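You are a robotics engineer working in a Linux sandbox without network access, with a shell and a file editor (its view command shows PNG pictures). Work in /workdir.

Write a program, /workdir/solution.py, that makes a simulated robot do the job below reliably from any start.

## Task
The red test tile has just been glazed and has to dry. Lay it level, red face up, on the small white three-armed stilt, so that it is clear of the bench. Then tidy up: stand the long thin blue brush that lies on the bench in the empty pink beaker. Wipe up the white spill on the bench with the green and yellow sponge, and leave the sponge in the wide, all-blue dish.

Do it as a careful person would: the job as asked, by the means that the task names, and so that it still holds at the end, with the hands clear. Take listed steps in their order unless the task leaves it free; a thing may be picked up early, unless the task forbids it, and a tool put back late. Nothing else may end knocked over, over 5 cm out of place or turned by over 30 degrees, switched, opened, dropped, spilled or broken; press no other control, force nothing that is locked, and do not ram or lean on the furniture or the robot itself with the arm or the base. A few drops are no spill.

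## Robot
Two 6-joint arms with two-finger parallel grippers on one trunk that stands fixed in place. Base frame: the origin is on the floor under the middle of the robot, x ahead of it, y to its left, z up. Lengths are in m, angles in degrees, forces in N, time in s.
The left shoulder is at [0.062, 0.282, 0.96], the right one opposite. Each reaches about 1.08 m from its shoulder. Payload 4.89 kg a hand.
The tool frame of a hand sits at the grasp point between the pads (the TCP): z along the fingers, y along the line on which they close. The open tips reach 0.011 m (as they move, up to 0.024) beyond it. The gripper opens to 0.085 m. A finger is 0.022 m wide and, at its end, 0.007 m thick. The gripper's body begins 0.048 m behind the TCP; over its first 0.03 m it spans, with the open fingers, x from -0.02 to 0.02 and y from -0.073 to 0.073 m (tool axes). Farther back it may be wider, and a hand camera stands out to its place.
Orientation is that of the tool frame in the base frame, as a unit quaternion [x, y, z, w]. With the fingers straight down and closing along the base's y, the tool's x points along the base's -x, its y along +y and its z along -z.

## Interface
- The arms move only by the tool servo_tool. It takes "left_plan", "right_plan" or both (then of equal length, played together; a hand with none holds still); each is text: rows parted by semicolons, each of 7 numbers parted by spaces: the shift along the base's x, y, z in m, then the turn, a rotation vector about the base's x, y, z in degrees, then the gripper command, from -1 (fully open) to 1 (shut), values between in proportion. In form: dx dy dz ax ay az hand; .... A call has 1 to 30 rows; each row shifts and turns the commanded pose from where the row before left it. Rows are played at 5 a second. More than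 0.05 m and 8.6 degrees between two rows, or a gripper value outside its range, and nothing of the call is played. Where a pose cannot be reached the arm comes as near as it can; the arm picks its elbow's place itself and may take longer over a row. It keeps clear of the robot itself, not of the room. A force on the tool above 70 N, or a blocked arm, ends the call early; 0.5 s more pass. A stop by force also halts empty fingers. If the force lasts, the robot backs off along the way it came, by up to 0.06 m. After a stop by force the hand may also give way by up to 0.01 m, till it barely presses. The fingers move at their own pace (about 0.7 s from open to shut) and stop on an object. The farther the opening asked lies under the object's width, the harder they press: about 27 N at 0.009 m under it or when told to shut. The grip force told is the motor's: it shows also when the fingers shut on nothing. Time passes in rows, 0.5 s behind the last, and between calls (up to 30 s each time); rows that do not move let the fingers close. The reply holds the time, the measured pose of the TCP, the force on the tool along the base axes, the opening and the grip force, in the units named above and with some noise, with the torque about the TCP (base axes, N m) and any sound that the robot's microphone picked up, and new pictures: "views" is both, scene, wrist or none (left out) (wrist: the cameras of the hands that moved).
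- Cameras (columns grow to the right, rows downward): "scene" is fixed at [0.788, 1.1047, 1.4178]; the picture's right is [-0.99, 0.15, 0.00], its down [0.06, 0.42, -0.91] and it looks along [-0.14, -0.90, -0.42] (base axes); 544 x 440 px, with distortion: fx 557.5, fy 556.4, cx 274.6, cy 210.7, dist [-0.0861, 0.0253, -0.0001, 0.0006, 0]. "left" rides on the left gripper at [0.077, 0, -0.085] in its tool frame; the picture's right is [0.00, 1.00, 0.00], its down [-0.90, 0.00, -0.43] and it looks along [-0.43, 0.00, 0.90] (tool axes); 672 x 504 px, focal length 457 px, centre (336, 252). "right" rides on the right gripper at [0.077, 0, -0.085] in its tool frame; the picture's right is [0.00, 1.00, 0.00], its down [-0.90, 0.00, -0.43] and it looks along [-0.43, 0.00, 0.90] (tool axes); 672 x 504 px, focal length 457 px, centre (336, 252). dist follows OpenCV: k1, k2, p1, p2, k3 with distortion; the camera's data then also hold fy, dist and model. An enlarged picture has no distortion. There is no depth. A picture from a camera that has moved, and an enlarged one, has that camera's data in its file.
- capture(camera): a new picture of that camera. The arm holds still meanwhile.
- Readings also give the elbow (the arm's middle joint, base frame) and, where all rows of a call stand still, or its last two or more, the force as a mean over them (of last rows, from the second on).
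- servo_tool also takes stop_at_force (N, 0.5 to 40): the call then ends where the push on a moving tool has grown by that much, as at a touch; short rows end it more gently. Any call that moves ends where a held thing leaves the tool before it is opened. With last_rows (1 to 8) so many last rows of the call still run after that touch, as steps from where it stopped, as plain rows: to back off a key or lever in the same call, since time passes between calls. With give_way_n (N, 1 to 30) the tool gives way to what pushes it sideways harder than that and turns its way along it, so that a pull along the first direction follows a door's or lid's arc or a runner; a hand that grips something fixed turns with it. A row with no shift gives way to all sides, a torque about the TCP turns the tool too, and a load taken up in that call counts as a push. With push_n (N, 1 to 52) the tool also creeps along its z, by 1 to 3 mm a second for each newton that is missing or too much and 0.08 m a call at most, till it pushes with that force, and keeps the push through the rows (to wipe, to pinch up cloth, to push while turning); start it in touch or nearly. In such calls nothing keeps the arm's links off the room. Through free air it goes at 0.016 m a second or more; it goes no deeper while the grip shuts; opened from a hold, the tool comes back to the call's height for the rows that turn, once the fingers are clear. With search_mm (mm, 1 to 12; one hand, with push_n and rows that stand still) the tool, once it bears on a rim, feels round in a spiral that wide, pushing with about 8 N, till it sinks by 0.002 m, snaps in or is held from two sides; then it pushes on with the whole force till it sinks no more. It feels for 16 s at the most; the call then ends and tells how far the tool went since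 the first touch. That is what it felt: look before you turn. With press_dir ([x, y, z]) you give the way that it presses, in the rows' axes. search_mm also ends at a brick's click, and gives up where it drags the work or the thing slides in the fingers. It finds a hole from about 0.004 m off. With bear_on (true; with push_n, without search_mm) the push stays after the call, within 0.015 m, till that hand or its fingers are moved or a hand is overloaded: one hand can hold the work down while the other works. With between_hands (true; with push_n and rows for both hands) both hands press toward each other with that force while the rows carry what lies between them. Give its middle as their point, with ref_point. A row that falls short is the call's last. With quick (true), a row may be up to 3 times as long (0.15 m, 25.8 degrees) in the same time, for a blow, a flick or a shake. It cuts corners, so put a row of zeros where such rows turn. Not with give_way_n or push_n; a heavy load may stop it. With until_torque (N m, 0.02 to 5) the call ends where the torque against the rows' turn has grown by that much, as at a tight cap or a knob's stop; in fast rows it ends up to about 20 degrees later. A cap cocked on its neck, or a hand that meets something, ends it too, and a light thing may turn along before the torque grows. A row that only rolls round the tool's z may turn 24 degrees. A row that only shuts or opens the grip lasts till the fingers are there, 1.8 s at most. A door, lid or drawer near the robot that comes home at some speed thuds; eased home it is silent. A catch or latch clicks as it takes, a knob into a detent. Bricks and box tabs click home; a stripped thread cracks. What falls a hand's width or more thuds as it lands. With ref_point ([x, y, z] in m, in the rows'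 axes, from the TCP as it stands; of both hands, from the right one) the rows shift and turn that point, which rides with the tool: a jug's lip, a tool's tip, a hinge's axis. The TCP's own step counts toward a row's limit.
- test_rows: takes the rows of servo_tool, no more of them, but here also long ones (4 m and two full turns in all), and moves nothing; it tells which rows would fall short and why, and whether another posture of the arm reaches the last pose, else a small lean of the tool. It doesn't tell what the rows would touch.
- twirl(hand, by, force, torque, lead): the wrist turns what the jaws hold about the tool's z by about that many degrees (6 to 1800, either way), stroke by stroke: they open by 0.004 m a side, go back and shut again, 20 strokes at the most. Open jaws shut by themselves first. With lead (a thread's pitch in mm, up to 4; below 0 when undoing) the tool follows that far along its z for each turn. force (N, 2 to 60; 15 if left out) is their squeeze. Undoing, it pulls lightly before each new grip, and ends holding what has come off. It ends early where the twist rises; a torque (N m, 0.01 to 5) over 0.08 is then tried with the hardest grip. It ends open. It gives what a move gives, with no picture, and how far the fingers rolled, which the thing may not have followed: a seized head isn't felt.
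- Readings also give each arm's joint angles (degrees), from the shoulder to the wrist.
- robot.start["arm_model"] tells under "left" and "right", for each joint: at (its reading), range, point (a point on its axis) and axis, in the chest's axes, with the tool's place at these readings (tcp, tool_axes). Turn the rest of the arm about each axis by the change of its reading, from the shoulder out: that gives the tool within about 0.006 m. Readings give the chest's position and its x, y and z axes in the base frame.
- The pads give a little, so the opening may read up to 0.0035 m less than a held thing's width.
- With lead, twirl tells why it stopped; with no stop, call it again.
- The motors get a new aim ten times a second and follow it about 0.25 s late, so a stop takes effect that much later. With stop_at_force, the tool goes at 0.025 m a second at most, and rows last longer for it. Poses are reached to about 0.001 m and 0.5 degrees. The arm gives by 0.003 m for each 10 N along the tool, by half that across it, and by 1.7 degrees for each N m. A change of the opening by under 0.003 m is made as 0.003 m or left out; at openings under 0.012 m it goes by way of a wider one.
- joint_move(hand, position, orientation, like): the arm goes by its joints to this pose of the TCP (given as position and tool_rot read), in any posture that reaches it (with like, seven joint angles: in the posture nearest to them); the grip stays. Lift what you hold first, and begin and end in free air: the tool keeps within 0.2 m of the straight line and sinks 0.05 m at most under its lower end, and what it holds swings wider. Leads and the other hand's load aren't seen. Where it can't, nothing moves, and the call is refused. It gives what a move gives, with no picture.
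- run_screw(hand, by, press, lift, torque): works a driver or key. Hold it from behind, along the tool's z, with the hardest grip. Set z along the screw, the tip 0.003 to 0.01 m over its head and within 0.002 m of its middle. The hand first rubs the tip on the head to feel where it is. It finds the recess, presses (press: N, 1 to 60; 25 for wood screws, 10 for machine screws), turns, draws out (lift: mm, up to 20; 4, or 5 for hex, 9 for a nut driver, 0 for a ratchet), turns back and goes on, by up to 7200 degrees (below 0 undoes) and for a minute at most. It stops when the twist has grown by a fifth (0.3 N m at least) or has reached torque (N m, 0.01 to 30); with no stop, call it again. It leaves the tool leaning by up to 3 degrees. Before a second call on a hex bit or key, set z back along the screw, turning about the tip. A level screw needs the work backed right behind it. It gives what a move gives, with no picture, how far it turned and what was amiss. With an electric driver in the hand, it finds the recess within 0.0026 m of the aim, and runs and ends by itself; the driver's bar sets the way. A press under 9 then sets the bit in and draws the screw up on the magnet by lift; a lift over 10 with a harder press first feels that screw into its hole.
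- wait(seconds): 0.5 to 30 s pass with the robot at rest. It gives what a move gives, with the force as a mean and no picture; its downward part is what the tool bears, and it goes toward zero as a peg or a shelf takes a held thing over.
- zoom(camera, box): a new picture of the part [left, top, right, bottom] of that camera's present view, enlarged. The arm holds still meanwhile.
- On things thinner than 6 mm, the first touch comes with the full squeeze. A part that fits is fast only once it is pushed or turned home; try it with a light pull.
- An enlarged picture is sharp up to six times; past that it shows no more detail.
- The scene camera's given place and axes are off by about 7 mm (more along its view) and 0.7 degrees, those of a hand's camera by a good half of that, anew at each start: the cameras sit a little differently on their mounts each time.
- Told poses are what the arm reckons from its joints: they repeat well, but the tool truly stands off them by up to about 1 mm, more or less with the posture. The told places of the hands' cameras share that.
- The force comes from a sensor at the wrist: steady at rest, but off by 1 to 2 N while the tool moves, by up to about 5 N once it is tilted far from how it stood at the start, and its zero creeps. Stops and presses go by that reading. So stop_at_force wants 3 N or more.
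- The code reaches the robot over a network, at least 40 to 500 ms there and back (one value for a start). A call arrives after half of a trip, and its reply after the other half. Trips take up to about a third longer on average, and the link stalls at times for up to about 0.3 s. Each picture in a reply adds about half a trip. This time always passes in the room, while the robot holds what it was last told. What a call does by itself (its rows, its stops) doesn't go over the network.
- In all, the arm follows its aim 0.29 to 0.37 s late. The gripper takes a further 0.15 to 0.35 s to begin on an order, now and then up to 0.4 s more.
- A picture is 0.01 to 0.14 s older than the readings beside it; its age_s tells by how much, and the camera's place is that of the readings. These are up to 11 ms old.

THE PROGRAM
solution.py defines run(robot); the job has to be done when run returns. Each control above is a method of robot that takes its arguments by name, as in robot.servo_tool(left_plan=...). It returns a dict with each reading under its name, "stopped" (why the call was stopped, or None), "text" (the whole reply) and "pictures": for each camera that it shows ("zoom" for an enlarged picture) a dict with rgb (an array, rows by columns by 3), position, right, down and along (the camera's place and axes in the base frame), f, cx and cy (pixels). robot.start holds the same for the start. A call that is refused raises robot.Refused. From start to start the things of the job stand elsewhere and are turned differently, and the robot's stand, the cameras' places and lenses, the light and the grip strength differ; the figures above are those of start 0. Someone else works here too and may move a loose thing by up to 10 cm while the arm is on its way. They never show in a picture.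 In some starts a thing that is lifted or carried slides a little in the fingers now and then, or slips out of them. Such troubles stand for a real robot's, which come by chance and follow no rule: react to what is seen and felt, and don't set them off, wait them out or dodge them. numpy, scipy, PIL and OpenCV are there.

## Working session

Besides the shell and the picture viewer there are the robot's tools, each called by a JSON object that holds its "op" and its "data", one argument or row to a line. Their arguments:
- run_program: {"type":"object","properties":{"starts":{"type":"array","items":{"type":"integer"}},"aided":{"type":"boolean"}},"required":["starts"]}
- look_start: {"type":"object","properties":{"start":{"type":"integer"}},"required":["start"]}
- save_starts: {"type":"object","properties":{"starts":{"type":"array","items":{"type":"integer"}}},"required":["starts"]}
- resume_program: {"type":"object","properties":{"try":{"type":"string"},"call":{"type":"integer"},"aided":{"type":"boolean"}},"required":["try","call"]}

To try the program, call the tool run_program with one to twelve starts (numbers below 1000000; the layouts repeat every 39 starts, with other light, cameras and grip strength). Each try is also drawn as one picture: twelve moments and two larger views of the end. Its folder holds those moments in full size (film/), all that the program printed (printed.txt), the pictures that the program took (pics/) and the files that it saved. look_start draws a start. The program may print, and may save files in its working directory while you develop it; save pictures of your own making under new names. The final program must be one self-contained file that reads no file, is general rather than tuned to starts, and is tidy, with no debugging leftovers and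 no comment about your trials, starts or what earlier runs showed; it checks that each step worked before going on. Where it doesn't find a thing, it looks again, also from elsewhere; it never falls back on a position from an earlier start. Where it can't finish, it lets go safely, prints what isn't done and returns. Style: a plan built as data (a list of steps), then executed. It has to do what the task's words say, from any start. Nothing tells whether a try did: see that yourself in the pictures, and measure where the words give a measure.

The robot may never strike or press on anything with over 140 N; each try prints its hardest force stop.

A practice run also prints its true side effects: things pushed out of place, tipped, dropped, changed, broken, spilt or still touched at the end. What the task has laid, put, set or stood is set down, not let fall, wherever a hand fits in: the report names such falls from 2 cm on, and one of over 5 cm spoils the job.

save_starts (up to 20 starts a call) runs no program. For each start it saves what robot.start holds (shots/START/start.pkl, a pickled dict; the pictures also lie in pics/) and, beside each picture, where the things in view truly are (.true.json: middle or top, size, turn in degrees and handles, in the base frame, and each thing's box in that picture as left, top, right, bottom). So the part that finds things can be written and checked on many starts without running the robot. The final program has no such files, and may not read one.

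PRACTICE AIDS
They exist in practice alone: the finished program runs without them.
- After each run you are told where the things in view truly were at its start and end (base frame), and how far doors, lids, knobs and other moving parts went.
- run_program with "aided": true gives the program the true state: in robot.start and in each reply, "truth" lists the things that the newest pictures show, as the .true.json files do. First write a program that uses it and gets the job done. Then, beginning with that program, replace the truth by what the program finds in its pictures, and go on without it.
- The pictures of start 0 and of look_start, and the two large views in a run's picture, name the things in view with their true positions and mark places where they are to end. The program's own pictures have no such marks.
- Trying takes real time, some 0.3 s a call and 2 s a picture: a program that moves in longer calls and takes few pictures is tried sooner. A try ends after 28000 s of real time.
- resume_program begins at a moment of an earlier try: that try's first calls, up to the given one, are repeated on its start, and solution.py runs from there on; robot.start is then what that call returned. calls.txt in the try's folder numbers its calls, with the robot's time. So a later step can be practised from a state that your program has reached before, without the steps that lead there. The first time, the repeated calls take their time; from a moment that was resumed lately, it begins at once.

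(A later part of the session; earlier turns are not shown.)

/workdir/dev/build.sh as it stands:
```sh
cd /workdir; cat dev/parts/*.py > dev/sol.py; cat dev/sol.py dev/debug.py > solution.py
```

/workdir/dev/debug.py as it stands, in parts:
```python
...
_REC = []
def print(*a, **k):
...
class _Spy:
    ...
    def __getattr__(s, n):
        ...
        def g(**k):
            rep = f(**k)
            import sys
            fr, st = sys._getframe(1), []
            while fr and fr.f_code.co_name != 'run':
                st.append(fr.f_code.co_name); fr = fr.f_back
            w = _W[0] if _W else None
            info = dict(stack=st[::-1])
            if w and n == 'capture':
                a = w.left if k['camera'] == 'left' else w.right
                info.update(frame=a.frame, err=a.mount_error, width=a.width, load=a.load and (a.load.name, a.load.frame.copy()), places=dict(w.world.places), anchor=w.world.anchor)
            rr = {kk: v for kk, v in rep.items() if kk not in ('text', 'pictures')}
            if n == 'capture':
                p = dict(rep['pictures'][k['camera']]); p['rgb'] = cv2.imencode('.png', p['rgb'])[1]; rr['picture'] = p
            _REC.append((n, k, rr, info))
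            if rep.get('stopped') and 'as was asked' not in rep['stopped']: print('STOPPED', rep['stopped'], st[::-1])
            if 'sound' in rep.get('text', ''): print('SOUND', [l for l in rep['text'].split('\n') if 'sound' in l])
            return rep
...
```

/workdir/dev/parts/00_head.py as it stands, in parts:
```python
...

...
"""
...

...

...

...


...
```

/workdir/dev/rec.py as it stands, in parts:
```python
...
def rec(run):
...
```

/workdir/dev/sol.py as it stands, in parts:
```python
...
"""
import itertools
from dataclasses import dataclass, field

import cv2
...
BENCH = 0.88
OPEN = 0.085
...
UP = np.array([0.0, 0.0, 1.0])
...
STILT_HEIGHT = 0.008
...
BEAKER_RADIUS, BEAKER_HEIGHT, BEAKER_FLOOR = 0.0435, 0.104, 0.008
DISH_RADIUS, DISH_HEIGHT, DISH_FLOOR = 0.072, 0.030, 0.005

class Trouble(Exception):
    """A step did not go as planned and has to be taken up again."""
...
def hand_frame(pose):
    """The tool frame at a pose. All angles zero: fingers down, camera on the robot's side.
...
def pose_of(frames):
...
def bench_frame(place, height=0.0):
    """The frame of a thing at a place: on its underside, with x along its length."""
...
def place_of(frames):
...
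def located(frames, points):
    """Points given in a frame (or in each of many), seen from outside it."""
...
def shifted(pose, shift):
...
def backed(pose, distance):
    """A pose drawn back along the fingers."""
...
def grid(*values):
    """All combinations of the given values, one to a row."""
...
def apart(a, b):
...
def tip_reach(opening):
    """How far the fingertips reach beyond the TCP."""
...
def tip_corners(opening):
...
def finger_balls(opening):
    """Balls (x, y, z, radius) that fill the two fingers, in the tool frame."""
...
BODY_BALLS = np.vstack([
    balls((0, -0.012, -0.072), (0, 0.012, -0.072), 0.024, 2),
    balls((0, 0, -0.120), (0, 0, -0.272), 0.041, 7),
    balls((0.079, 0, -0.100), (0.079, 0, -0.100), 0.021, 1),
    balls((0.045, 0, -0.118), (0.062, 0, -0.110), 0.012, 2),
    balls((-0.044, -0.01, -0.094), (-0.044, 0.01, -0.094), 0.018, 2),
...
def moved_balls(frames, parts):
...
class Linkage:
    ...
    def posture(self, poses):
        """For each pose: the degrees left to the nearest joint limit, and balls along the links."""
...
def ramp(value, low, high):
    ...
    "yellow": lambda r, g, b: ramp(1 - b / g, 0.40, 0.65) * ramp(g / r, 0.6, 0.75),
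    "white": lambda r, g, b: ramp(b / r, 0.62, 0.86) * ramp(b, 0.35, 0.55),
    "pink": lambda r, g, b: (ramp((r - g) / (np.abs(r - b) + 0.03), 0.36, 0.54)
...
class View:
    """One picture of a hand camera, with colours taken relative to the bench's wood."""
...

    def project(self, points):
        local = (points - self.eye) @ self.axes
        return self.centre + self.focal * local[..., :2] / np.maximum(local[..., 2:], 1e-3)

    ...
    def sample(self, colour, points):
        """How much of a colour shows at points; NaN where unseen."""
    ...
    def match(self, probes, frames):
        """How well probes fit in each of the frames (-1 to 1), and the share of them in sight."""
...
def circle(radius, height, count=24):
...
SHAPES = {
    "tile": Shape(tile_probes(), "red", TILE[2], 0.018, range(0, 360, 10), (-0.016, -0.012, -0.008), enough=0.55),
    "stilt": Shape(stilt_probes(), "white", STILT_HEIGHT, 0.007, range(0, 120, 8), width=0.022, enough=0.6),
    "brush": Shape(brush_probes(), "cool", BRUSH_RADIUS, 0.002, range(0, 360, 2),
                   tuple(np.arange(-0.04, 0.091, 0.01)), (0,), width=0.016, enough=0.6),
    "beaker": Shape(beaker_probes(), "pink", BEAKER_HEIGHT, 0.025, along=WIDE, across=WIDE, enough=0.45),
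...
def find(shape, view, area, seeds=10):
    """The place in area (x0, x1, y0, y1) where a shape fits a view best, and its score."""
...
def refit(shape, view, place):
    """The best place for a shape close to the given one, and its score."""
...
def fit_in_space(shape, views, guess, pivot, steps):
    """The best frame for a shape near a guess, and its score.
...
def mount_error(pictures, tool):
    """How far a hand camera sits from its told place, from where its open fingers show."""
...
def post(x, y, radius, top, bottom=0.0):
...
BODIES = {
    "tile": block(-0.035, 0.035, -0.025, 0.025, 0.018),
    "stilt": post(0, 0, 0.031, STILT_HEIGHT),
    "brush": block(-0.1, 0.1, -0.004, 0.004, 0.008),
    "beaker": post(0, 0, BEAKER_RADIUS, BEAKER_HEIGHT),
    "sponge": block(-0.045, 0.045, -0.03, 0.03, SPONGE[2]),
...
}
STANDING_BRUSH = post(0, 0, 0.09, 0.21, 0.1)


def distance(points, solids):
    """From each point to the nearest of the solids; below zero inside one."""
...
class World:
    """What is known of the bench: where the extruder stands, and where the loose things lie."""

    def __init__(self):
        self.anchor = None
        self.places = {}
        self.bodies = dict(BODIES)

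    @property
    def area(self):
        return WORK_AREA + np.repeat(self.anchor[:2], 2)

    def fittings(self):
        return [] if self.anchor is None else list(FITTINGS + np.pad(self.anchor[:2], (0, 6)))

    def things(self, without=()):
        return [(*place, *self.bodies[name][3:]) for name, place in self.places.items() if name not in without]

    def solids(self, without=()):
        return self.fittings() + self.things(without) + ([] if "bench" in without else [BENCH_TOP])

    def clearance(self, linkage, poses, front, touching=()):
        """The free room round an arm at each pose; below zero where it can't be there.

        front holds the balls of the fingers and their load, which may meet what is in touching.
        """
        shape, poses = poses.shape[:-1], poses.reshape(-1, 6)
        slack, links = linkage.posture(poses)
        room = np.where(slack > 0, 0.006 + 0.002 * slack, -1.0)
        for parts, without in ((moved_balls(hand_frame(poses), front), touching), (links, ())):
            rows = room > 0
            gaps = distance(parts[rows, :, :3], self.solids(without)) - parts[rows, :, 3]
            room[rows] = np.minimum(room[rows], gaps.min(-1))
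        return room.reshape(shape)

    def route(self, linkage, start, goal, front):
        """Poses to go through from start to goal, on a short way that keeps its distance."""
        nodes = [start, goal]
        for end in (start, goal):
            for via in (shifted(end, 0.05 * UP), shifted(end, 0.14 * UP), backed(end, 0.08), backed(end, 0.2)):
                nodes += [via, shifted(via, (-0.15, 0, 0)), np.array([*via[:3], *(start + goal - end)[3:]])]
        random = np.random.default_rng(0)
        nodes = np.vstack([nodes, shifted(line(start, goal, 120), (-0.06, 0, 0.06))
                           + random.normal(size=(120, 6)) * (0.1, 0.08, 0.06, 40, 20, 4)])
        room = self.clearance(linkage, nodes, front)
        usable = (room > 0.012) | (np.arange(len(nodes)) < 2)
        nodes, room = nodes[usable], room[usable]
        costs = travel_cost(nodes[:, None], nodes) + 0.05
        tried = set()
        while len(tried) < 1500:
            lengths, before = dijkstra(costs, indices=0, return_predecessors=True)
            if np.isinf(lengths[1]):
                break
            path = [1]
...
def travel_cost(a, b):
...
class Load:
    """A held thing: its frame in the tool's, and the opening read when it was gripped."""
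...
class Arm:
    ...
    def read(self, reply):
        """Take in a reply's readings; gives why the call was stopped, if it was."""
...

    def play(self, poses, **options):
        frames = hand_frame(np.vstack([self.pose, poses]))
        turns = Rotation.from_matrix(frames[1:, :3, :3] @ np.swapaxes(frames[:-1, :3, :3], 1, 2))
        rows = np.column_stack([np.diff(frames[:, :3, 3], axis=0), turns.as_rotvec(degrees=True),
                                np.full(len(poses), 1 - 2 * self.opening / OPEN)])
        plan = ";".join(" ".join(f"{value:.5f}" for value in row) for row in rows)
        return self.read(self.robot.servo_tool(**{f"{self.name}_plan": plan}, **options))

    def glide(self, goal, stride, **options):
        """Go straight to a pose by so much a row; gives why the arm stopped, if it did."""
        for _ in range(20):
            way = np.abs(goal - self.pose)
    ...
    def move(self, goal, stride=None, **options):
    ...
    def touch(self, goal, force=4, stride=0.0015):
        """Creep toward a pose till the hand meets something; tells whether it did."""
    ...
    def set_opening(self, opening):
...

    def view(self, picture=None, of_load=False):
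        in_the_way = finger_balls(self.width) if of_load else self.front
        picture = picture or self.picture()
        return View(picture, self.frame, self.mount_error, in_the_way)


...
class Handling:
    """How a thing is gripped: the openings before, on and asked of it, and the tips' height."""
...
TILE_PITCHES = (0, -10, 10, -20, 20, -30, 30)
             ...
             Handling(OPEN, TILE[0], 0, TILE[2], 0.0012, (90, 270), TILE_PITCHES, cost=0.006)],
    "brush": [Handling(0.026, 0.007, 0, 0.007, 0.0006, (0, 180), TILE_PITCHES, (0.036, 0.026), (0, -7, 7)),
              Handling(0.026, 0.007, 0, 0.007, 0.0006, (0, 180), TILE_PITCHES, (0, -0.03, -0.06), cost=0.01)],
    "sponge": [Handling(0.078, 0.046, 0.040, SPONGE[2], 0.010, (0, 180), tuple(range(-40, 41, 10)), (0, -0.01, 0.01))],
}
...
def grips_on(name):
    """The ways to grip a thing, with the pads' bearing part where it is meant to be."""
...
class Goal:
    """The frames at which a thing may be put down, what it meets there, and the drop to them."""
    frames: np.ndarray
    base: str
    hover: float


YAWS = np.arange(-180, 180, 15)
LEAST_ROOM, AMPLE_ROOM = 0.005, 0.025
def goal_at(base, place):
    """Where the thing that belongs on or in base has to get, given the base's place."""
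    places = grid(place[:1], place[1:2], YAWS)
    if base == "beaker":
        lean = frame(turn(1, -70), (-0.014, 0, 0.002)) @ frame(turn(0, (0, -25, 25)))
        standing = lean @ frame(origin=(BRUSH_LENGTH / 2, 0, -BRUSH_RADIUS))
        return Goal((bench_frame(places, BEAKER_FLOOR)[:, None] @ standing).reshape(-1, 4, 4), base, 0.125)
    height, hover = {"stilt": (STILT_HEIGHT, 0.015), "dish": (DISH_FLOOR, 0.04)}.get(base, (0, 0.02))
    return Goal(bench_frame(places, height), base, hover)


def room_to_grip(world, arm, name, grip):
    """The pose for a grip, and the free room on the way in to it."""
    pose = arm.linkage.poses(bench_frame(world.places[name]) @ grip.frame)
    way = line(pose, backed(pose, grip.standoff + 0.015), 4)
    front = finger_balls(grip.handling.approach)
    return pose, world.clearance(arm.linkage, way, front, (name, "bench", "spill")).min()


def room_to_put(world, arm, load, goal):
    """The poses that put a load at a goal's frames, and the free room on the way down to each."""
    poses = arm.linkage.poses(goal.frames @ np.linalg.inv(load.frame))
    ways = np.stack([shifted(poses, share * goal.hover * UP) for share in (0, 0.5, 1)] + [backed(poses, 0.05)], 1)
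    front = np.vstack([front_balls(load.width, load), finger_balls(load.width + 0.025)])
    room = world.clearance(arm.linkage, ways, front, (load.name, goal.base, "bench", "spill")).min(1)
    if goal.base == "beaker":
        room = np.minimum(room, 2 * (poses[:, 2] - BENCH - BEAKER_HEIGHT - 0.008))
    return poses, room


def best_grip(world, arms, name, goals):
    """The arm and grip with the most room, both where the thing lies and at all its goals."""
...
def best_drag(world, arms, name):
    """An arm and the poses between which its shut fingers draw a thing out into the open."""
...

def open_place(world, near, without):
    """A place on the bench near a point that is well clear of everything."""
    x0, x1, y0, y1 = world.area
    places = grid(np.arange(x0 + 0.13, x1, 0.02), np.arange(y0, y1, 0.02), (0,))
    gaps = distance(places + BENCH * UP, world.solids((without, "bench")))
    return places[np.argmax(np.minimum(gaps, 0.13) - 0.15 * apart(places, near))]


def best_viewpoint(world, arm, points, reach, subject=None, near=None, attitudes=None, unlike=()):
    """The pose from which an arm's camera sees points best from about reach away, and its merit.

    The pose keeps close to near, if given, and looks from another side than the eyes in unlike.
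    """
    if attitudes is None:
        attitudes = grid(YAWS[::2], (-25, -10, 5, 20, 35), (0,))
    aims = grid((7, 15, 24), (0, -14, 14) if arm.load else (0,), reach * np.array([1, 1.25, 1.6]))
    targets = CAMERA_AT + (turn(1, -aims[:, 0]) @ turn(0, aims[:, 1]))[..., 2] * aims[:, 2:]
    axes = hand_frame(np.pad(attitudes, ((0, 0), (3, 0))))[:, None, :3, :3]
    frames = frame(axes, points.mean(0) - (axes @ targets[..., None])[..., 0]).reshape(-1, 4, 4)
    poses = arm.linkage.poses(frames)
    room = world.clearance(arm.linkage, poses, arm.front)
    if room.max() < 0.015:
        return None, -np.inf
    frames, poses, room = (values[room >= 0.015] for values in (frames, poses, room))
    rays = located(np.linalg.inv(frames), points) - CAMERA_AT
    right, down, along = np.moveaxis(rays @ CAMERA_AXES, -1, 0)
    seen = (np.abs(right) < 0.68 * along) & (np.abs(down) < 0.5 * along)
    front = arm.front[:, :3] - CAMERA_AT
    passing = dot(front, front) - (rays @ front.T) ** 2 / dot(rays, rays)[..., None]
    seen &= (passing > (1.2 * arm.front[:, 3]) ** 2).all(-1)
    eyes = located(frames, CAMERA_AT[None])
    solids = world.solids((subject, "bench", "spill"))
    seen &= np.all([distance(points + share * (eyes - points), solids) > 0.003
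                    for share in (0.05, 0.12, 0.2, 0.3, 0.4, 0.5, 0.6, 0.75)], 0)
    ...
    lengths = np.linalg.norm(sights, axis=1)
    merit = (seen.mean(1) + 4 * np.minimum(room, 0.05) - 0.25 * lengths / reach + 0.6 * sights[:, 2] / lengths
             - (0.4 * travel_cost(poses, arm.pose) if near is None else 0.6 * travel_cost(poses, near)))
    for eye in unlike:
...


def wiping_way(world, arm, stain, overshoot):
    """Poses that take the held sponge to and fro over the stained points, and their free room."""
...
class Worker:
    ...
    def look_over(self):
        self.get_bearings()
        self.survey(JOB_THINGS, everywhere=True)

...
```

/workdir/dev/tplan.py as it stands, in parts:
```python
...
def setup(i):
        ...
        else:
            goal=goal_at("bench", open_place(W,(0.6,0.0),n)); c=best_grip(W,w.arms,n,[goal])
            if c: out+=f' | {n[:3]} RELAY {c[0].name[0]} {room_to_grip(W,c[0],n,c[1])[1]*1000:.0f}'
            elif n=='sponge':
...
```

View /workdir/view/rec.png

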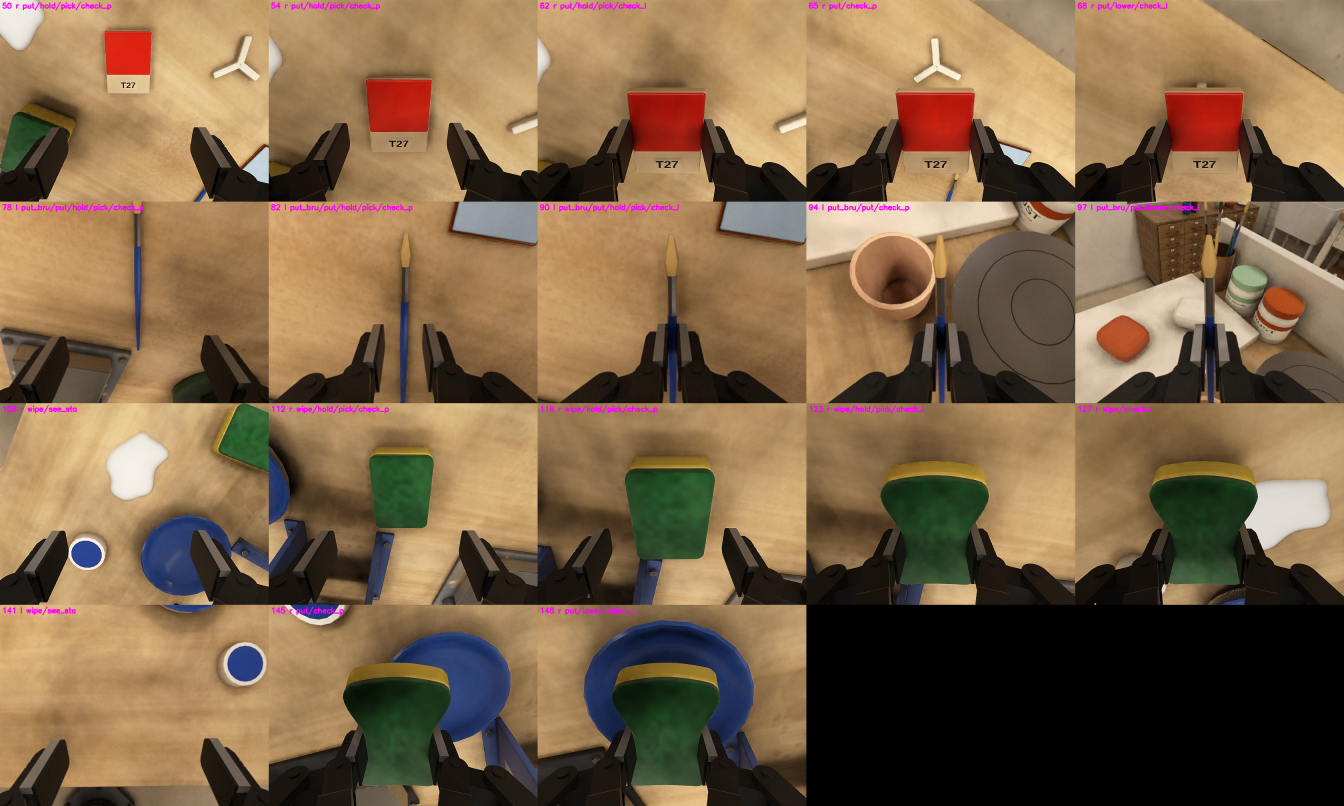

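View /workdir/view/rec2.png

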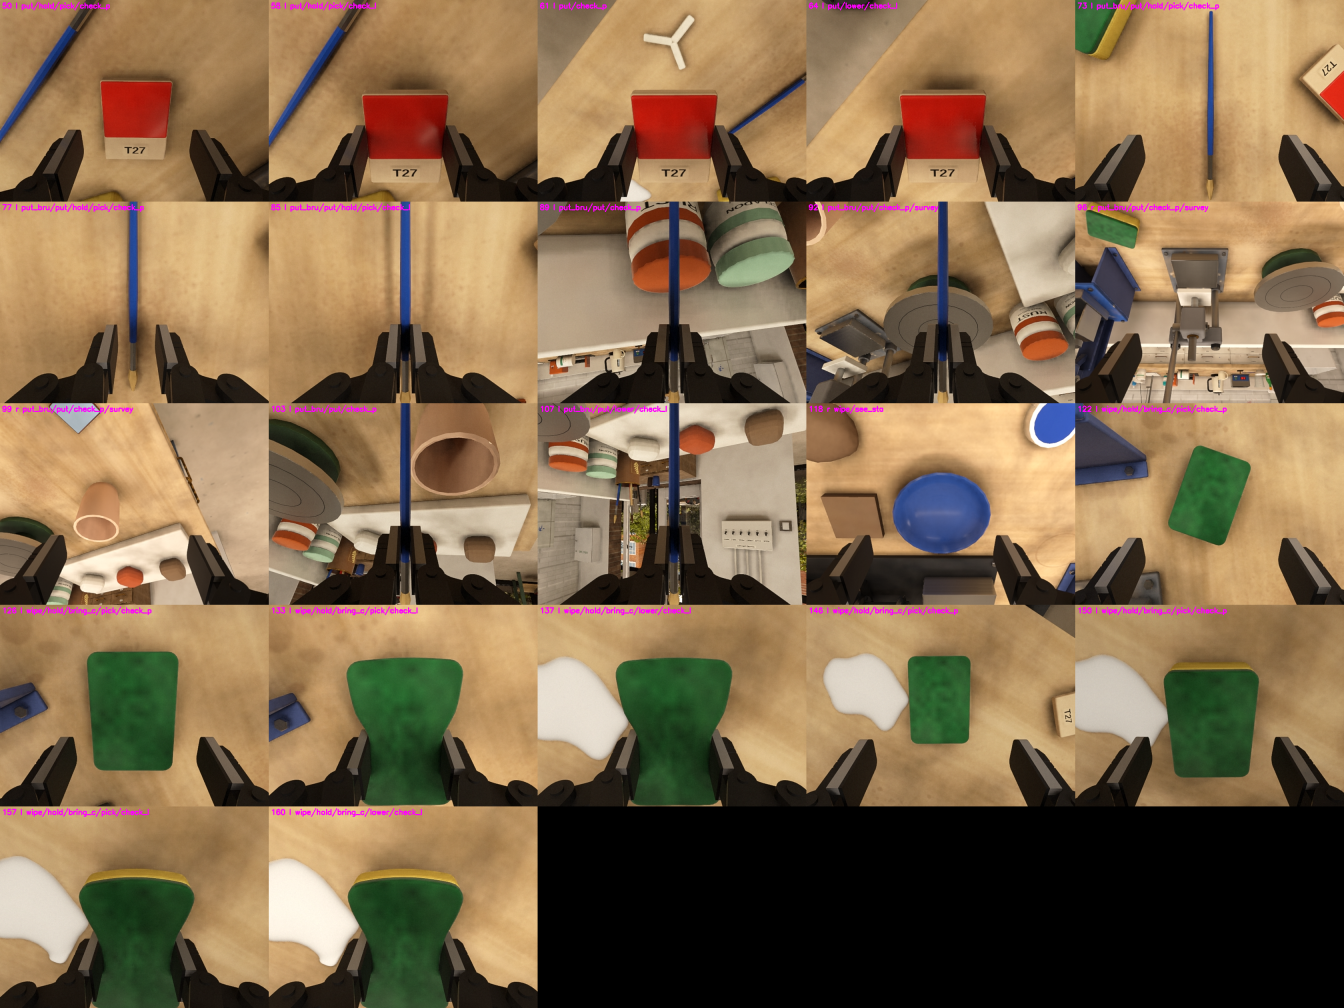

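```bash
cd /workdir/dev
python3 - <<'E'
s=open('parts/00_head.py').read()
s=s.replace("import itertools\nfrom dataclasses import dataclass, field\n","from copy import copy\nfrom dataclasses import dataclass\n")
s=s.replace("DISH_FLOOR = 0.072, 0.030, 0.005","DISH_FLOOR = 0.072, 0.030, 0.010")
open('parts/00_head.py','w').write(s)

s=open('parts/20_vision.py').read()
s=s.replace("ramp(b / r, 0.62, 0.86) * ramp(b, 0.35, 0.55),","ramp(b / r, 0.62, 0.86) * ramp(b / r, 1.5, 1.2) * ramp(b, 0.35, 0.55),")
s=s.replace('''    def project(self''','''    def lowered(self, height):
        """The same view with the bench's level raised, for things that lie on something."""
        view = copy(self)
        view.eye = self.eye - height * UP
        return view

    def project(self''')
open('parts/20_vision.py','w').write(s)

s=open('parts/30_world.py').read()
s=s.replace('''STANDING_BRUSH = post(0, 0, 0.09, 0.21, 0.1)
''','''STANDING_BRUSH = post(0, 0, 0.09, 0.2, 0.1)
SEATS = {"tile": ("stilt", STILT_HEIGHT), "sponge": ("dish", DISH_FLOOR)}
''')
s=s.replace('''    def fittings(self):''','''    def over_bench(self, poses):
        return poses[..., 0] > self.area[0] + 0.06

    def seat(self, name):
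        """What a thing lies on, and how high above the bench."""
        base, height = SEATS.get(name, (None, 0))
        if base in self.places and name in self.places and apart(self.places[name], self.places[base]) < 0.04:
            return base, height
        return "bench", 0.0

    def frame(self, name):
        return bench_frame(self.places[name], self.seat(name)[1])

    def fittings(self):''')
s=s.replace("room = np.where(slack > 0, 0.006 + 0.002 * slack, -1.0)","room = 0.006 + 0.002 * slack").replace("rows = room > 0\n","rows = room > -0.01\n")
s=s.replace("def route(self, linkage, start, goal, front):","def route(self, linkage, start, goal, front, loaded):")
s=s.replace("usable = (room > 0.012) | (np.arange(len(nodes)) < 2)","usable = (room > 0.012) & (self.over_bench(nodes) if loaded else True)\n        usable[:2] = True")
open('parts/30_world.py','w').write(s)

s=open('parts/40_arm.py').read()
s=s.replace('''        return self.read(self.robot.servo_tool(**{f"{self.name}_plan": plan}, **options))
''','''        try:
            return self.read(self.robot.servo_tool(**{f"{self.name}_plan": plan}, **options))
        except self.robot.Refused as refusal:
            raise Trouble(f"a move was refused ({refusal})") from refusal
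''')
s=s.replace('''    def play(self''','''    @property
    def holding(self):
        if self.load is None:
            return False
        return self.squeeze > 1.5 if self.load.name == "sponge" else self.width > max(self.load.width - 0.004, 0.003)

    def play(self''')
s=s.replace('''    def view(self, picture=None, of_load=False):
        in_the_way = finger_balls(self.width) if of_load else self.front
        picture = picture or self.picture()
        return View(picture, self.frame, self.mount_error, in_the_way)
''','''    def view(self, of_load=False):
        picture = self.picture()
        return View(picture, self.frame, self.mount_error, finger_balls(self.width) if of_load else self.front)
''')
open('parts/40_arm.py','w').write(s)

s=open('parts/50_choose.py').read()
s=s.replace('''    "brush": [Handling(0.026, 0.007, 0, 0.007, 0.0006, (0, 180), TILE_PITCHES, (0.036, 0.026), (0, -7, 7)),
              Handling(0.026, 0.007, 0, 0.007, 0.0006, (0, 180), TILE_PITCHES, (0, -0.03, -0.06), cost=0.01)],''','''    "brush": [Handling(0.026, 0.007, 0, 0.007, 0.0006, (0, 180), TILE_PITCHES, (0.036, 0.026), (0, -7, 7)),
              Handling(0.022, 0.007, 0, 0.007, 0.0004, (0, 180), TILE_PITCHES, (0, -0.03, -0.06, 0.06),
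                       (0, -7, 7, -13, 13), cost=0.01)],''')
s=s.replace('''    base: str
    hover: float
''','''    base: str
    hover: float
    retreat: float = 0.05
''').replace('"""The frames at which a thing may be put down, what it meets there, and the drop to them."""','"""The frames at which a thing may be put on a base, and how far the hand comes down and draws back."""')
s=s.replace(".reshape(-1, 4, 4), base, 0.125)",".reshape(-1, 4, 4), base, 0.125, 0.14)")
s=s.replace('"dish": (DISH_FLOOR, 0.04)','"dish": (DISH_FLOOR, 0.035)')
s=s.replace("arm.linkage.poses(bench_frame(world.places[name]) @ grip.frame)","arm.linkage.poses(world.frame(name) @ grip.frame)")
s=s.replace('''way, front, (name, "bench", "spill")).min()''','''way, front, (name, world.seat(name)[0], "bench", "spill")).min()''')
s=s.replace('''    ways = np.stack([shifted(poses, share * goal.hover * UP) for share in (0, 0.5, 1)] + [backed(poses, 0.05)], 1)
''','''    ways = np.stack([shifted(poses, share * goal.hover * UP) for share in (0, 0.5, 1)]
                    + [backed(poses, share * goal.retreat) for share in (0.5, 1)], 1)
''')
s=s.replace('''def open_place(world, near, without):
    """A place on the bench near a point that is well clear of everything."""''','''def open_place(world, name, near):
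    """A place on the bench for a thing, near a point and well clear of everything else."""''')
s=s.replace('''world.solids((without, "bench")))
    return places[np.argmax(np.minimum(gaps, 0.13) - 0.15 * apart(places, near))]''','''world.solids((name, "bench")))
    return places[np.argmax(np.minimum(gaps, BODIES[name][3] + 0.055) - 0.15 * apart(places, near))]''')
s=s.replace("aims = grid((7, 15, 24), (0, -14, 14) if arm.load else (0,), reach * np.array([1, 1.25, 1.6]))","aims = grid((6, 15, 24), (0, -12, 12, -24, 24) if arm.load else (0,), reach * np.array([1, 1.25, 1.6]))")
s=s.replace('''    if room.max() < 0.015:
        return None, -np.inf
    frames, poses, room = (values[room >= 0.015] for values in (frames, poses, room))
''','''    usable = (room > 0.012) & (world.over_bench(poses) if arm.load else True)
    if not usable.any():
        return None, -np.inf
    frames, poses, room = frames[usable], poses[usable], room[usable]
''')
s=s.replace("merit = (seen.mean(1) + 4 *","merit = (2.5 * seen.mean(1) + 4 *")
open('parts/50_choose.py','w').write(s)
E
cat > parts/60_worker.py <<'E'
# ---------------------------------------------------------------- the work

JOB_THINGS = ("tile", "stilt", "brush", "beaker", "sponge", "dish", "spill")
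BYSTANDERS = ("pan", "plaque")


def around(place, reach):
    return np.repeat(place[:2], 2) + reach * np.array([-1, 1, -1, 1])


def disc(place, radius, cell, height=0.0):
    """Points that fill a level disc round a place."""
    span = np.arange(-radius, radius + cell / 2, cell)
    points = grid(span + place[0], span + place[1], (BENCH + height,))
    return points[apart(points, place) <= radius]


def some(points, count=17):
    return points[np.linspace(0, len(points) - 1, count).astype(int)]


class Worker:
    def __init__(self, robot):
        self.robot, self.world = robot, World()
        self.arms = self.left, self.right = Arm(robot, "left"), Arm(robot, "right")
        self.finished = set()
        self.stain, self.whiteness = None, None

    # ---- getting about

    def go(self, arm, pose):
        if travel_cost(arm.pose, pose) > 0.002:
            for via in self.world.route(arm.linkage, arm.pose, pose, arm.front, bool(arm.load)):
                arm.move(via)

    def park(self, arm):
        self.go(arm, np.array([0.38, 0.47 * arm.linkage.side, 1.25, 0, 0, 0]))

    def travel(self, arm, pose):
        """Take one hand to a pose, with the other out of its way."""
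        self.park(self.right if arm is self.left else self.left)
        self.go(arm, pose)

    # ---- looking

    def get_bearings(self):
        """Calibrate the hand cameras and find the extruder, which tells where all fittings are."""
        for arm, y in ((self.left, 0.14), (self.right, -0.14)):
            pictures = [self.robot.start["pictures"][arm.name]]
            self.travel(arm, np.array([0.48, y, 1.24, 0, 0, 0]))
            arm.mount_error = mount_error(pictures + [arm.picture()], arm.frame)
        shape = SHAPES["extruder"]
        for arm, y, yaw in ((self.right, -0.13, 0), (self.right, -0.3, 15), (self.left, 0.05, -15)):
            self.travel(arm, np.array([0.5, y, 1.22, yaw, 15, 0]))
            place, score = find(shape, arm.view(), (0.5, 1.3, -0.5, 0.2), seeds=4)
            if score > shape.enough:
                break
        else:
            raise Trouble("the bench's machines are not to be seen")
        for _ in range(2):
            ahead = min(place[0] - 0.24, self.right.pose[0] + 0.16)
            self.travel(self.right, np.array([ahead, place[1], 1.14, 0, 15, 0]))
            closer, score = find(shape, self.right.view(), around(place, 0.3), seeds=4)
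            place = closer if score > shape.enough else place
        self.world.anchor = place

    def view_of(self, points, reach, arms=None, **options):
        """A view of some points, by that one of the arms which can see them best."""
        arms = arms or [arm for arm in self.arms if arm.load] or self.arms
        options = [(*best_viewpoint(self.world, arm, some(points), reach, **options), arm) for arm in arms]
        pose, _, arm = max(options, key=lambda option: option[1])
        if pose is None:
            raise Trouble("no hand can get a view")
        self.travel(arm, pose)
        return arm.view()

    def view_from_near(self, arm, points, near, **options):
        """A view by an arm that stays close to the pose that it is to work from."""
        level = arm.load and arm.load.name != "brush"
        attitudes = near[3:] + grid((0, -20, 20), (0,) if level else (0, -15, 15, -30, 30, -45, 45), (0,))
        return self.view_of(points, 0.2, [arm], near=near, attitudes=attitudes, **options)

    def outline_of(self, name):
        """The points that a camera has to see to find a thing."""
        return located(self.world.frame(name), np.vstack([probe.less for probe in SHAPES[name].probes]))

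    def spot(self, view, name, area):
        """Note where a thing is if it shows in a view, even in part; tells whether it does."""
        shape, view = SHAPES[name], view.lowered(self.world.seat(name)[1])
        place, score = find(shape, view, area)
        near, fit = refit(shape, view, self.world.places[name])
        share = view.match(shape.probes, bench_frame(near))[1]
        if fit > shape.enough * max(share, 0.55) and not score > max(fit, shape.enough):
            place = near
        elif score <= shape.enough:
            return False
        self.world.places[name] = place
        return True

    def survey(self, wanted, everywhere=False):
        """Look over the bench patch by patch, and then again from elsewhere, till all wanted is found."""
        x0, x1, y0, y1 = self.world.area
        patches = grid(np.linspace(x0, x1, 5)[1::2], np.linspace(y0, y1, 9)[1::2], (0,))
        order = patches[:, 1] + 0.1 * patches[:, 0] if everywhere else apart(patches, self.last_seen)
        eyes = [[] for _ in patches]
        scores = {name: SHAPES[name].enough for name in (*wanted, *BYSTANDERS) if name not in self.world.places}
        for index in np.tile(np.argsort(order), 3):
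            if all(name in self.world.places for name in wanted) and (all(eyes) or not everywhere):
                return
            points = disc(patches[index], 0.17, 0.04, 0.01)
            view = self.view_of(points[distance(points, self.world.fittings()) > 0.005], 0.42, unlike=eyes[index])
            eyes[index].append(view.eye)
            for name in scores:
                place, score = find(SHAPES[name], view, self.world.area)
                if score > scores[name]:
                    self.world.places[name], scores[name] = place, score
        missing = [name for name in wanted if name not in self.world.places]
        if missing:
            raise Trouble(f"the {' and the '.join(missing)} can't be found")

    def look_over(self):
        if self.world.anchor is None:
            self.get_bearings()
        self.survey([], everywhere=True) if False else self.survey(JOB_THINGS, everywhere=True)

    def forget(self, name):
        self.last_seen = self.world.places.pop(name)

    def locate(self, name, view, arm=None):
        """Bring a thing's place up to date from a view, else from round about; tells how far it was off."""
        before = self.world.places[name]
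        area, unseen, eyes = around(before, 0.22), disc(before, 0.13, 0.03), [view.eye]
        for other in set(self.world.places) - self.finished - {name, "spill"}:
            if apart(self.world.places[other], before) < 0.2:
                self.spot(view, other, area)
        while not self.spot(view, name, area):
            if len(eyes) > 3:
                self.forget(name)
                raise Trouble(f"the {name} is no longer where it was")
            if arm and arm.load:
                view = self.view_from_near(arm, unseen, arm.pose, subject=name, unlike=eyes)
            else:
                view = self.view_of(unseen, 0.33, subject=name, unlike=eyes)
            eyes.append(view.eye)
        print("locate", name, len(eyes), (self.world.places[name] - before).round(4))
        return float(apart(self.world.places[name], before)) if len(eyes) == 1 else np.inf

    def look_at(self, name, reach=0.25):
        view = self.view_of(self.outline_of(name), reach, subject=name)
        self.locate(name, view)
        return view

    # ---- taking hold

    def hold(self, name, bases):
        """The arm that holds a thing in such a way that it can take it to each of the bases."""
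        for _ in range(6):
            for arm in self.arms:
                if arm.load and arm.load.name == name:
                    return arm
            missing = [thing for thing in (name, *bases) if thing not in self.world.places]
            if missing:
                self.survey(missing)
            choice = best_grip(self.world, self.arms, name, [goal_at(base, self.world.places[base]) for base in bases])
            if choice:
                self.pick(name, *choice)
            elif max([self.recheck(thing) for thing in (name, bases[-1])]) < 0.005:
                self.bring_closer(name, (0.6, self.world.places[bases[-1]][1] / 3))
        raise Trouble(f"no good grip on the {name} was found")

    def recheck(self, name):
        return self.locate(name, self.view_of(self.outline_of(name), 0.25, subject=name))

    def bring_closer(self, name, near):
        """Get a thing to an open place that both arms reach: lifted there, or else drawn out."""
        goal = goal_at("bench", open_place(self.world, name, near))
        choice = best_grip(self.world, self.arms, name, [goal])
        if choice:
            if self.pick(name, *choice):
                self.lower(choice[0], goal)
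        elif name == "sponge":
            self.drag(name)
        else:
            raise Trouble(f"the {name} is out of reach")

    def drag(self, name):
        arm, start, end = best_drag(self.world, self.arms, name)
        self.travel(arm, shifted(start, 0.025 * UP), 0) if False else None
        self.park(self.right if arm is self.left else self.left)
        arm.set_opening(0)
        self.go(arm, shifted(start, 0.025 * UP))
        if arm.touch(shifted(start, -0.016 * UP), stride=0.003):
            arm.move(shifted(end, (arm.pose[2] - end[2] - 0.001) * UP), stride=0.008)
            self.world.places[name] = self.world.places[name] + (*(end - start)[:2], 0)
        arm.move(shifted(arm.pose, 0.035 * UP))
        self.park(arm)
        arm.set_opening(OPEN)
        self.recheck(name)

    def pick(self, name, arm, grip):
        """Grip a thing and lift it; False if it turns out to lie elsewhere, so that the grip is to be chosen anew."""
        handling = grip.handling
        pose, room = room_to_grip(self.world, arm, name, grip)
        arm.set_opening(OPEN)
        for close in (False, True):
            hover = backed(pose, grip.standoff)
            if close:
                arm.set_opening(handling.approach)
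                self.travel(arm, hover)
            view = arm.view() if close else self.view_from_near(arm, self.outline_of(name), hover, subject=name)
            moved, earlier = self.locate(name, view), pose
            pose, room = room_to_grip(self.world, arm, name, grip)
            if moved > 0.015 or abs(pose[3] - earlier[3]) > 12 or room < LEAST_ROOM - 0.002:
                return False
        arm.move(backed(pose, grip.standoff))
        self.reach_down(arm, pose, name)
        arm.set_opening(handling.asked)
        arm.load = Load(name, np.linalg.inv(arm.frame) @ self.world.frame(name), handling.width)
        self.forget(name)
        if not arm.holding or abs(arm.width - handling.width) > (0.012 if handling.asked else 0.0045):
            arm.load = None
            raise Trouble(f"the fingers missed the {name}")
        arm.move(shifted(arm.pose, 0.025 * UP), stride=0.005)
        self.check_load(arm)
        return True

    def reach_down(self, arm, pose, name):
        """Bring the open fingers round a thing; for a thin one, they feel for the bench first."""
        tips = located(hand_frame(pose), tip_corners(arm.opening))[:, 2].min() - BENCH
        thin = tips < 0.008
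        stop = shifted(pose, (0.004 - tips) * UP) if thin else pose
        if arm.touch(stop, stride=0.004):
            if arm.pose[2] > max(pose[2], stop[2]) + 0.003:
                raise Trouble(f"the fingers met something on their way to the {name}")
            pose = shifted(arm.pose, max(tips, 0.001) * UP) if thin else arm.pose
        elif thin and arm.touch(shifted(pose, -(tips + 0.003) * UP), stride=0.001):
            print("felt", name, round(arm.pose[2] + tips - pose[2], 4), arm.force)
            pose[2] = np.clip(arm.pose[2] + tips, pose[2] - 0.0015, pose[2] + 0.002)
        arm.move(pose, stride=0.003)

    def check_load(self, arm):
        """Make sure that the load is still held, and see how it sits in the fingers now."""
        load, view = arm.load, arm.view(of_load=True)
        if not arm.holding:
            raise Trouble(f"the {load.name} has slipped out")
        shape, held = SHAPES[load.name], arm.frame @ load.frame
        pads = arm.frame @ frame(origin=(0, 0, tip_reach(arm.width) - 0.004))
        seen, score = fit_in_space(shape, [view], held, pads, (0.002, 0, 0.002, 0, 3, 0))
        before, share = view.match(shape.probes, held[None])
        print("load", load.name, arm.width, arm.squeeze, before.round(2), share.round(2), round(score, 2), (pose_of(np.linalg.inv(pads) @ seen @ np.linalg.inv(held) @ pads @ hand_frame(np.zeros(6)))[[0, 2, 4]] * (1000, 1000, 1)).round(1))

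    # ---- putting down

    def pose_for(self, arm, goal):
        poses, room = room_to_put(self.world, arm, arm.load, goal)
        if room.max() < LEAST_ROOM - 0.002:
            raise Trouble(f"the {arm.load.name} can't be put down as it is held")
        merit = np.minimum(room, AMPLE_ROOM) - 0.02 * travel_cost(poses, arm.pose)
        return poses[np.argmax(merit - (room < min(room.max(), 0.012)))]

    def put(self, name, base):
        """Take a thing to its base, which is looked at once more just before it is set down."""
        arm = self.hold(name, [base])
        for _ in range(4):
            goal = goal_at(base, self.world.places[base])
            hover = shifted(self.pose_for(arm, goal), goal.hover * UP)
            if self.locate(base, self.view_from_near(arm, self.outline_of(base), hover, subject=base), arm) < 0.02:
                return self.lower(arm, goal_at(base, self.world.places[base]))
        raise Trouble(f"the {base} is not seen in the same place twice")

    def lower(self, arm, goal):
        """Set the load down by touch, let go and draw back."""
        name = arm.load.name
        self.travel(arm, shifted(self.pose_for(arm, goal), goal.hover * UP))
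        self.check_load(arm)
        pose = self.pose_for(arm, goal)
        arm.move(shifted(pose, goal.hover * UP))
        blocked = arm.touch(shifted(pose, 0.01 * UP), stride=0.005)
        met = blocked or arm.touch(shifted(pose, -0.004 * UP), force=3, stride=0.001)
        print("lower", name, blocked, met, round(arm.pose[2] - pose[2], 4), arm.force)
        if blocked or (not met and goal.base == "stilt"):
            arm.move(shifted(pose, goal.hover * UP), stride=0.01)
            raise Trouble(f"the {name} did not come down on the {goal.base} as it should")
        place = place_of(arm.frame @ arm.load.frame)
        arm.set_opening(0.075 if name == "sponge" else min(arm.width + 0.022, OPEN))
        arm.load, self.world.places[name] = None, place
        if goal.base == "beaker":
            self.world.places[name], self.world.bodies[name] = self.world.places["beaker"], STANDING_BRUSH
        arm.move(backed(arm.pose, goal.retreat), stride=0.012)
        arm.set_opening(OPEN)

    def free_hands(self):
        """After trouble: draw the hands back, set down what they still hold, and open them."""
        for arm in self.arms:
            arm.read(self.robot.wait(seconds=0.5))
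            if arm.holding:
                arm.glide(shifted(arm.pose, 0.02 * UP), 0.005)
                self.lower(arm, goal_at("bench", open_place(self.world, arm.load.name, arm.pose)))
            else:
                if arm.load:
                    self.last_seen, arm.load = arm.pose, None
                arm.set_opening(min(arm.width + 0.02, OPEN))
                if arm.pose[2] < BENCH + 0.1:
                    arm.glide(backed(arm.pose, 0.05), 0.01)
                arm.set_opening(OPEN)

    # ---- wiping

    def see_stain(self):
        """Look at the whole of the spill's place, and note the points that are white."""
        unseen = disc(self.world.places["spill"], 0.075, 0.002)
        unseen = unseen[distance(unseen, self.world.solids(("spill", "bench"))) > 0.01]
        count, stain, eyes = len(unseen), [], []
        while len(unseen) > 0.03 * count and len(eyes) < 4:
            loaded = [arm for arm in self.arms if arm.load]
            view = (self.view_from_near(loaded[0], unseen, loaded[0].pose, unlike=eyes) if loaded
                    else self.view_of(unseen, 0.28, unlike=eyes))
            eyes.append(view.eye)
            white = np.min([view.sample("white", unseen + 0.0015 * way) for way in circle(1, 0, 4)[1]], 0)
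            if self.whiteness is None:
                self.whiteness = np.nanpercentile(white, 85)
            stain.append(unseen[white > 0.55 * self.whiteness])
            unseen = unseen[np.isnan(white)]
        self.stain = np.vstack(stain)
        print("stain", len(self.stain), len(unseen), count, len(eyes), self.whiteness)

    def wipe(self, name, base):
        """Press the sponge on the bench and take it to and fro over what is still white."""
        if self.stain is None:
            self.see_stain()
        arm = self.hold(name, [base, "dish"])
        for overshoot in (0.02, 0.01, 0.0):
            way, room = wiping_way(self.world, arm, self.stain, overshoot)
            if room > LEAST_ROOM:
                break
        else:
            raise Trouble("there is no room to wipe")
        self.travel(arm, shifted(way[0], 0.02 * UP))
        self.check_load(arm)
        arm.touch(shifted(way[0], -0.006 * UP), force=6)
        sunk = arm.pose[2] - way[0, 2]
        print("wipe", round(sunk, 4), arm.force, len(way))
        for pose in way[1:]:
            arm.move(shifted(pose, sunk * UP), stride=0.012)
        arm.move(shifted(arm.pose, 0.03 * UP), stride=0.008)

    # ---- checking the results

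    def rests_level(self, name, base):
        """Seen from two sides, the tile is level, clear of the bench and over the stilt's middle."""
        views = [self.look_at(name, 0.18)]
        views.append(self.view_of(self.outline_of(name), 0.18, subject=name, unlike=[views[0].eye]))
        guess = self.world.frame(name)
        seen, score = fit_in_space(SHAPES[name], views, guess, guess, (0.002, 0.002, 0.002, 2, 2, 2))
        height, off = seen[2, 3] - BENCH, apart(seen[:3, 3], self.world.places[base])
        tilt = np.degrees(np.arccos(min(seen[2, 2], 1)))
        print("level", round(score, 2), round(height, 4), round(off, 4), round(tilt, 1))
        return score > 0.4 and height > STILT_HEIGHT / 2 and tilt < 6 and off < 0.012

    def stands_in(self, name, base):
        """Seen from above, the blue handle shows in the mouth of the beaker."""
        view = self.view_of(self.outline_of(base), 0.25, subject=base)
        self.locate(base, view)
        mouth = disc(self.world.places[base], BEAKER_RADIUS - 0.005, 0.001, BEAKER_HEIGHT)
        blue = np.sum(view.sample("blue", mouth) > 0.3)
        print("blue", blue)
        if blue > 40:
            return True
        self.world.bodies[name] = BODIES[name]
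        self.forget(name)
        return False

    def is_clean(self, name, base):
        self.see_stain()
        return len(self.stain) < 5

    def lies_in(self, name, base):
        view = self.look_at(name)
        self.spot(view, base, around(self.world.places[base], 0.2))
        print("in dish", apart(self.world.places[name], self.world.places[base]))
        return apart(self.world.places[name], self.world.places[base]) < 0.02


# ---------------------------------------------------------------- the plan

@dataclass
class Step:
    aim: str
    action: callable
    check: callable
    things: tuple
    attempts: int = 5


PLAN = [
    Step("lay the tile level on the stilt", Worker.put, Worker.rests_level, ("tile", "stilt")),
    Step("stand the brush in the beaker", Worker.put, Worker.stands_in, ("brush", "beaker")),
    Step("wipe up the spill", Worker.wipe, Worker.is_clean, ("sponge", "spill")),
    Step("leave the sponge in the dish", Worker.put, Worker.lies_in, ("sponge", "dish")),
]


def attempt(action, *arguments):
    """Run an action; gives whether it went without trouble, and its result."""
    try:
        return True, action(*arguments)
    except Trouble as trouble:
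        print(f"Trouble: {trouble}.")
        return False, None


def carry_out(worker, step):
    """Work at a step till its check confirms it; tells whether it did."""
    worker.finished -= set(step.things)
    for _ in range(step.attempts):
        smooth, _ = attempt(step.action, worker, *step.things)
        if smooth:
            smooth, confirmed = attempt(step.check, worker, *step.things)
            if confirmed:
                return True
        if not smooth:
            attempt(worker.free_hands)
    attempt(worker.free_hands)
    return False


def run(robot):
    worker = Worker(robot)
    attempt(worker.look_over)
    done = {}
    for step in PLAN:
        done[step.aim] = carry_out(worker, step)
        if done[step.aim] and step.action is Worker.put:
            worker.finished |= set(step.things)
    for arm in worker.arms:
        attempt(worker.park, arm)
    print(done)
E
python3 - <<'E'
s=open('parts/60_worker.py').read()
s=s.replace("self.survey([], everywhere=True) if False else self.survey","self.survey").replace("        self.travel(arm, shifted(start, 0.025 * UP), 0) if False else None\n","")
s=s.replace("        self.finished = set()\n","        self.finished, self.last_seen = set(), np.zeros(3)\n")
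open('parts/60_worker.py','w').write(s)
s=open('debug.py').read()
s=s.replace("            _REC.append(","            if w: info['loads'] = [a.load and (a.load.name, a.load.frame.copy()) for a in w.arms]\n            _REC.append(")
open('debug.py','w').write(s)
s=open('tplan.py').read()
s=s.replace('open_place(W,(0.6,0.0),n)','open_place(W,n,(0.6,W.places[bases[-1]][1]/3))').replace("""RELAY {c[0].name[0]} ""","""RELAY {c[0].name[0]} {pose_of(c[1].frame)[[0,4,5]].round(2)} to {goal.frames[0,:2,3].round(2)} """)
open('tplan.py','w').write(s)
E
sh build.sh; python3 tplan.py | cut -d'|' -f1,3- | grep -v "bru l p0 r0 w7 [2-9][0-9]/[2-9][0-9] x36 y[-0-9]* | spo r"
```

```text
 0 | bru l p-10 r0 w7 28/37 x28 y-0 | spo RELAY l [ 0.01 10.    0.  ] to [ 0.7  -0.24] 12 1s
 1 | bru l p10 r0 w7 35/34 x38 y180 | spo RELAY l [ 0. 20.  0.] to [ 0.65 -0.29] 39 1s
 2 | bru l p10 r0 w7 66/33 x38 y180 | spo r p0 r0 w46 48/79/11 2s
 5 | bru l p-10 r0 w7 41/40 x38 y-0 | spo r p20 r0 w46 26/56/50 1s
 6 | bru l p-10 r0 w7 30/34 x38 y-0 | DRAG l p35 [-0.28  0.  ] 1s
 7 | bru l p0 r0 w7 65/27 x36 y180 | DRAG l p45 [-0.24  0.  ] 1s
 9 | bru l p-10 r0 w7 54/40 x38 y-0 | spo r p0 r0 w46 43/79/22 1s
10 | bru l p0 r0 w7 56/33 x36 y-0 | DRAG l p20 [-0.26 -0.1 ] 1s
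11 | bru l p10 r0 w7 58/34 x38 y180 | spo r p20 r0 w46 46/77/18 2s
12 | brush NONE | spo r p20 r0 w46 46/77/45 1s
13 | bru r p0 r0 w7 51/27 x36 y180 | spo r p40 r0 w46 11/38/35 1s
14 | bru l p0 r0 w7 65/31 x36 y180 | spo RELAY l [-1.e-02  3.e+01  0.e+00] to [0.65 0.14] 8 1s
16 | bru l p0 r0 w7 40/22 x36 y180 | DRAG r p20 [-0.28  0.02] 1s
18 | bru l p0 r0 w7 65/28 x36 y180 | DRAG l p35 [-0.24  0.02] 1s
19 | bru l p0 r0 w7 32/40 x36 y180 | DRAG r p55 [-0.28  0.  ] 1s
20 | bru l p-10 r0 w7 29/39 x38 y-0 | spo r p-30 r0 w46 9/68/52 1s
21 | bru l p10 r0 w7 15/9 x34 y-0 | DRAG r p35 [-0.28  0.  ] 1s
22 | bru l p10 r0 w7 43/36 x38 y180 | spo r p20 r0 w46 30/57/34 1s
23 | bru l p0 r0 w7 30/37 x36 y180 | DRAG l p20 [-0.2   0.02] 1s
25 | bru l p-10 r0 w7 28/46 x28 y-0 | DRAG l p35 [-0.28  0.  ] 1s
26 | bru l p0 r0 w7 36/32 x36 y-0 | DRAG l p35 [-0.28  0.  ] 1s
27 | bru l p-10 r0 w7 25/24 x58 y180 | DRAG l p55 [-0.2  -0.03] 1s
28 | bru l p0 r0 w7 40/29 x36 y-0 | DRAG l p35 [-0.28 -0.05] 1s
29 | bru l p10 r0 w7 42/42 x38 y180 | spo r p20 r0 w46 37/77/53 1s
30 | bru l p10 r0 w7 66/46 x38 y180 | spo r p-10 r0 w46 12/36/19 1s
33 | bru l p10 r0 w7 61/31 x38 y180 | spo r p10 r0 w46 15/79/33 1s
35 | bru RELAY l [ 0.02 10.    0.  ] to [0.71 0.05] 33 | spo RELAY l [0.01 0.   0.  ] to [ 0.65 -0.01] 26 2s
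36 | bru r p0 r0 w7 29/35 x26 y-0 | spo r p30 r0 w46 6/60/31 1s
37 | bru r p-10 r0 w7 23/47 x28 y-0 | DRAG r p55 [-0.2  -0.02] 1s
38 | bru l p-10 r0 w7 16/14 x34 y180 | DRAG r p45 [-0.28  0.  ] 1s
```

```bash
cd /workdir/dev; cat > t1.py <<'E'
from tplan import *
w=setup(12); W=w.world; W.places['tile']=W.places['stilt']; print(W.places['brush'],W.places['brush']-W.anchor)
res=[]
for a in w.arms:
  for g in grips_on('brush'):
    p,r=room_to_grip(W,a,'brush',g); sl,_=a.linkage.posture(np.array([p,backed(p,g.standoff+.015)]))
    res.append((r,a.name,p.round(3),sl.round(1),distance(moved_balls(hand_frame(p),np.vstack([finger_balls(.022),BODY_BALLS]))[:,:3],W.solids(('brush','bench'))).min().round(3)))
for r in sorted(res,key=lambda r:-r[0])[:6]: print(r)
goal=goal_at("bench", open_place(W,'brush',(0.6,.13))); print(goal.frames[0,:3,3],W.places)
E
python3 t1.py
```

```text
[  0.97    0.139 -92.   ] [-2.00e-02  3.19e-01 -9.20e+01]
(np.float64(0.003746303699910641), 'left', array([  0.967,   0.198,   0.908, -92.   , -10.   ,  13.   ]), array([11.9, 10.6]), np.float32(0.009))
(np.float64(0.003746303699910641), 'left', array([  0.967,   0.198,   0.908,  88.   ,  10.   , -13.   ]), array([11.9, 10.6]), np.float32(0.009))
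(np.float64(0.0019805766344070438), 'left', array([  0.967,   0.199,   0.906, -92.   ,   0.   ,  13.   ]), array([18.1, 18. ]), np.float32(0.007))
(np.float64(0.0019805766344070438), 'left', array([  0.967,   0.199,   0.906,  88.   ,   0.   , -13.   ]), array([18.1, 18. ]), np.float32(0.007))
(np.float64(0.00037058067321777376), 'left', array([  0.969,   0.201,   0.907, -92.   ,  10.   ,   7.   ]), array([4.7, 1.1]), np.float32(0.006))
(np.float64(0.00037058067321777376), 'left', array([  0.969,   0.201,   0.907,  88.   , -10.   ,  -7.   ]), array([4.7, 1.1]), np.float32(0.006))
[0.7  0.22 0.88] {'tile': array([ 7.07576902e-01, -1.12784203e-02,  1.69000000e+02]), 'stilt': array([ 7.07576902e-01, -1.12784203e-02,  1.69000000e+02]), 'brush': array([  0.97 ,   0.139, -92.   ]), 'beaker': array([ 0.809,  0.404, 95.   ]), 'sponge': array([ 8.60000000e-01,  7.80000000e-02, -1.78090848e+02]), 'dish': array([  0.878,  -0.417, -71.   ]), 'spill': array([ 0.78, -0.2 ,  0.  ])}
```

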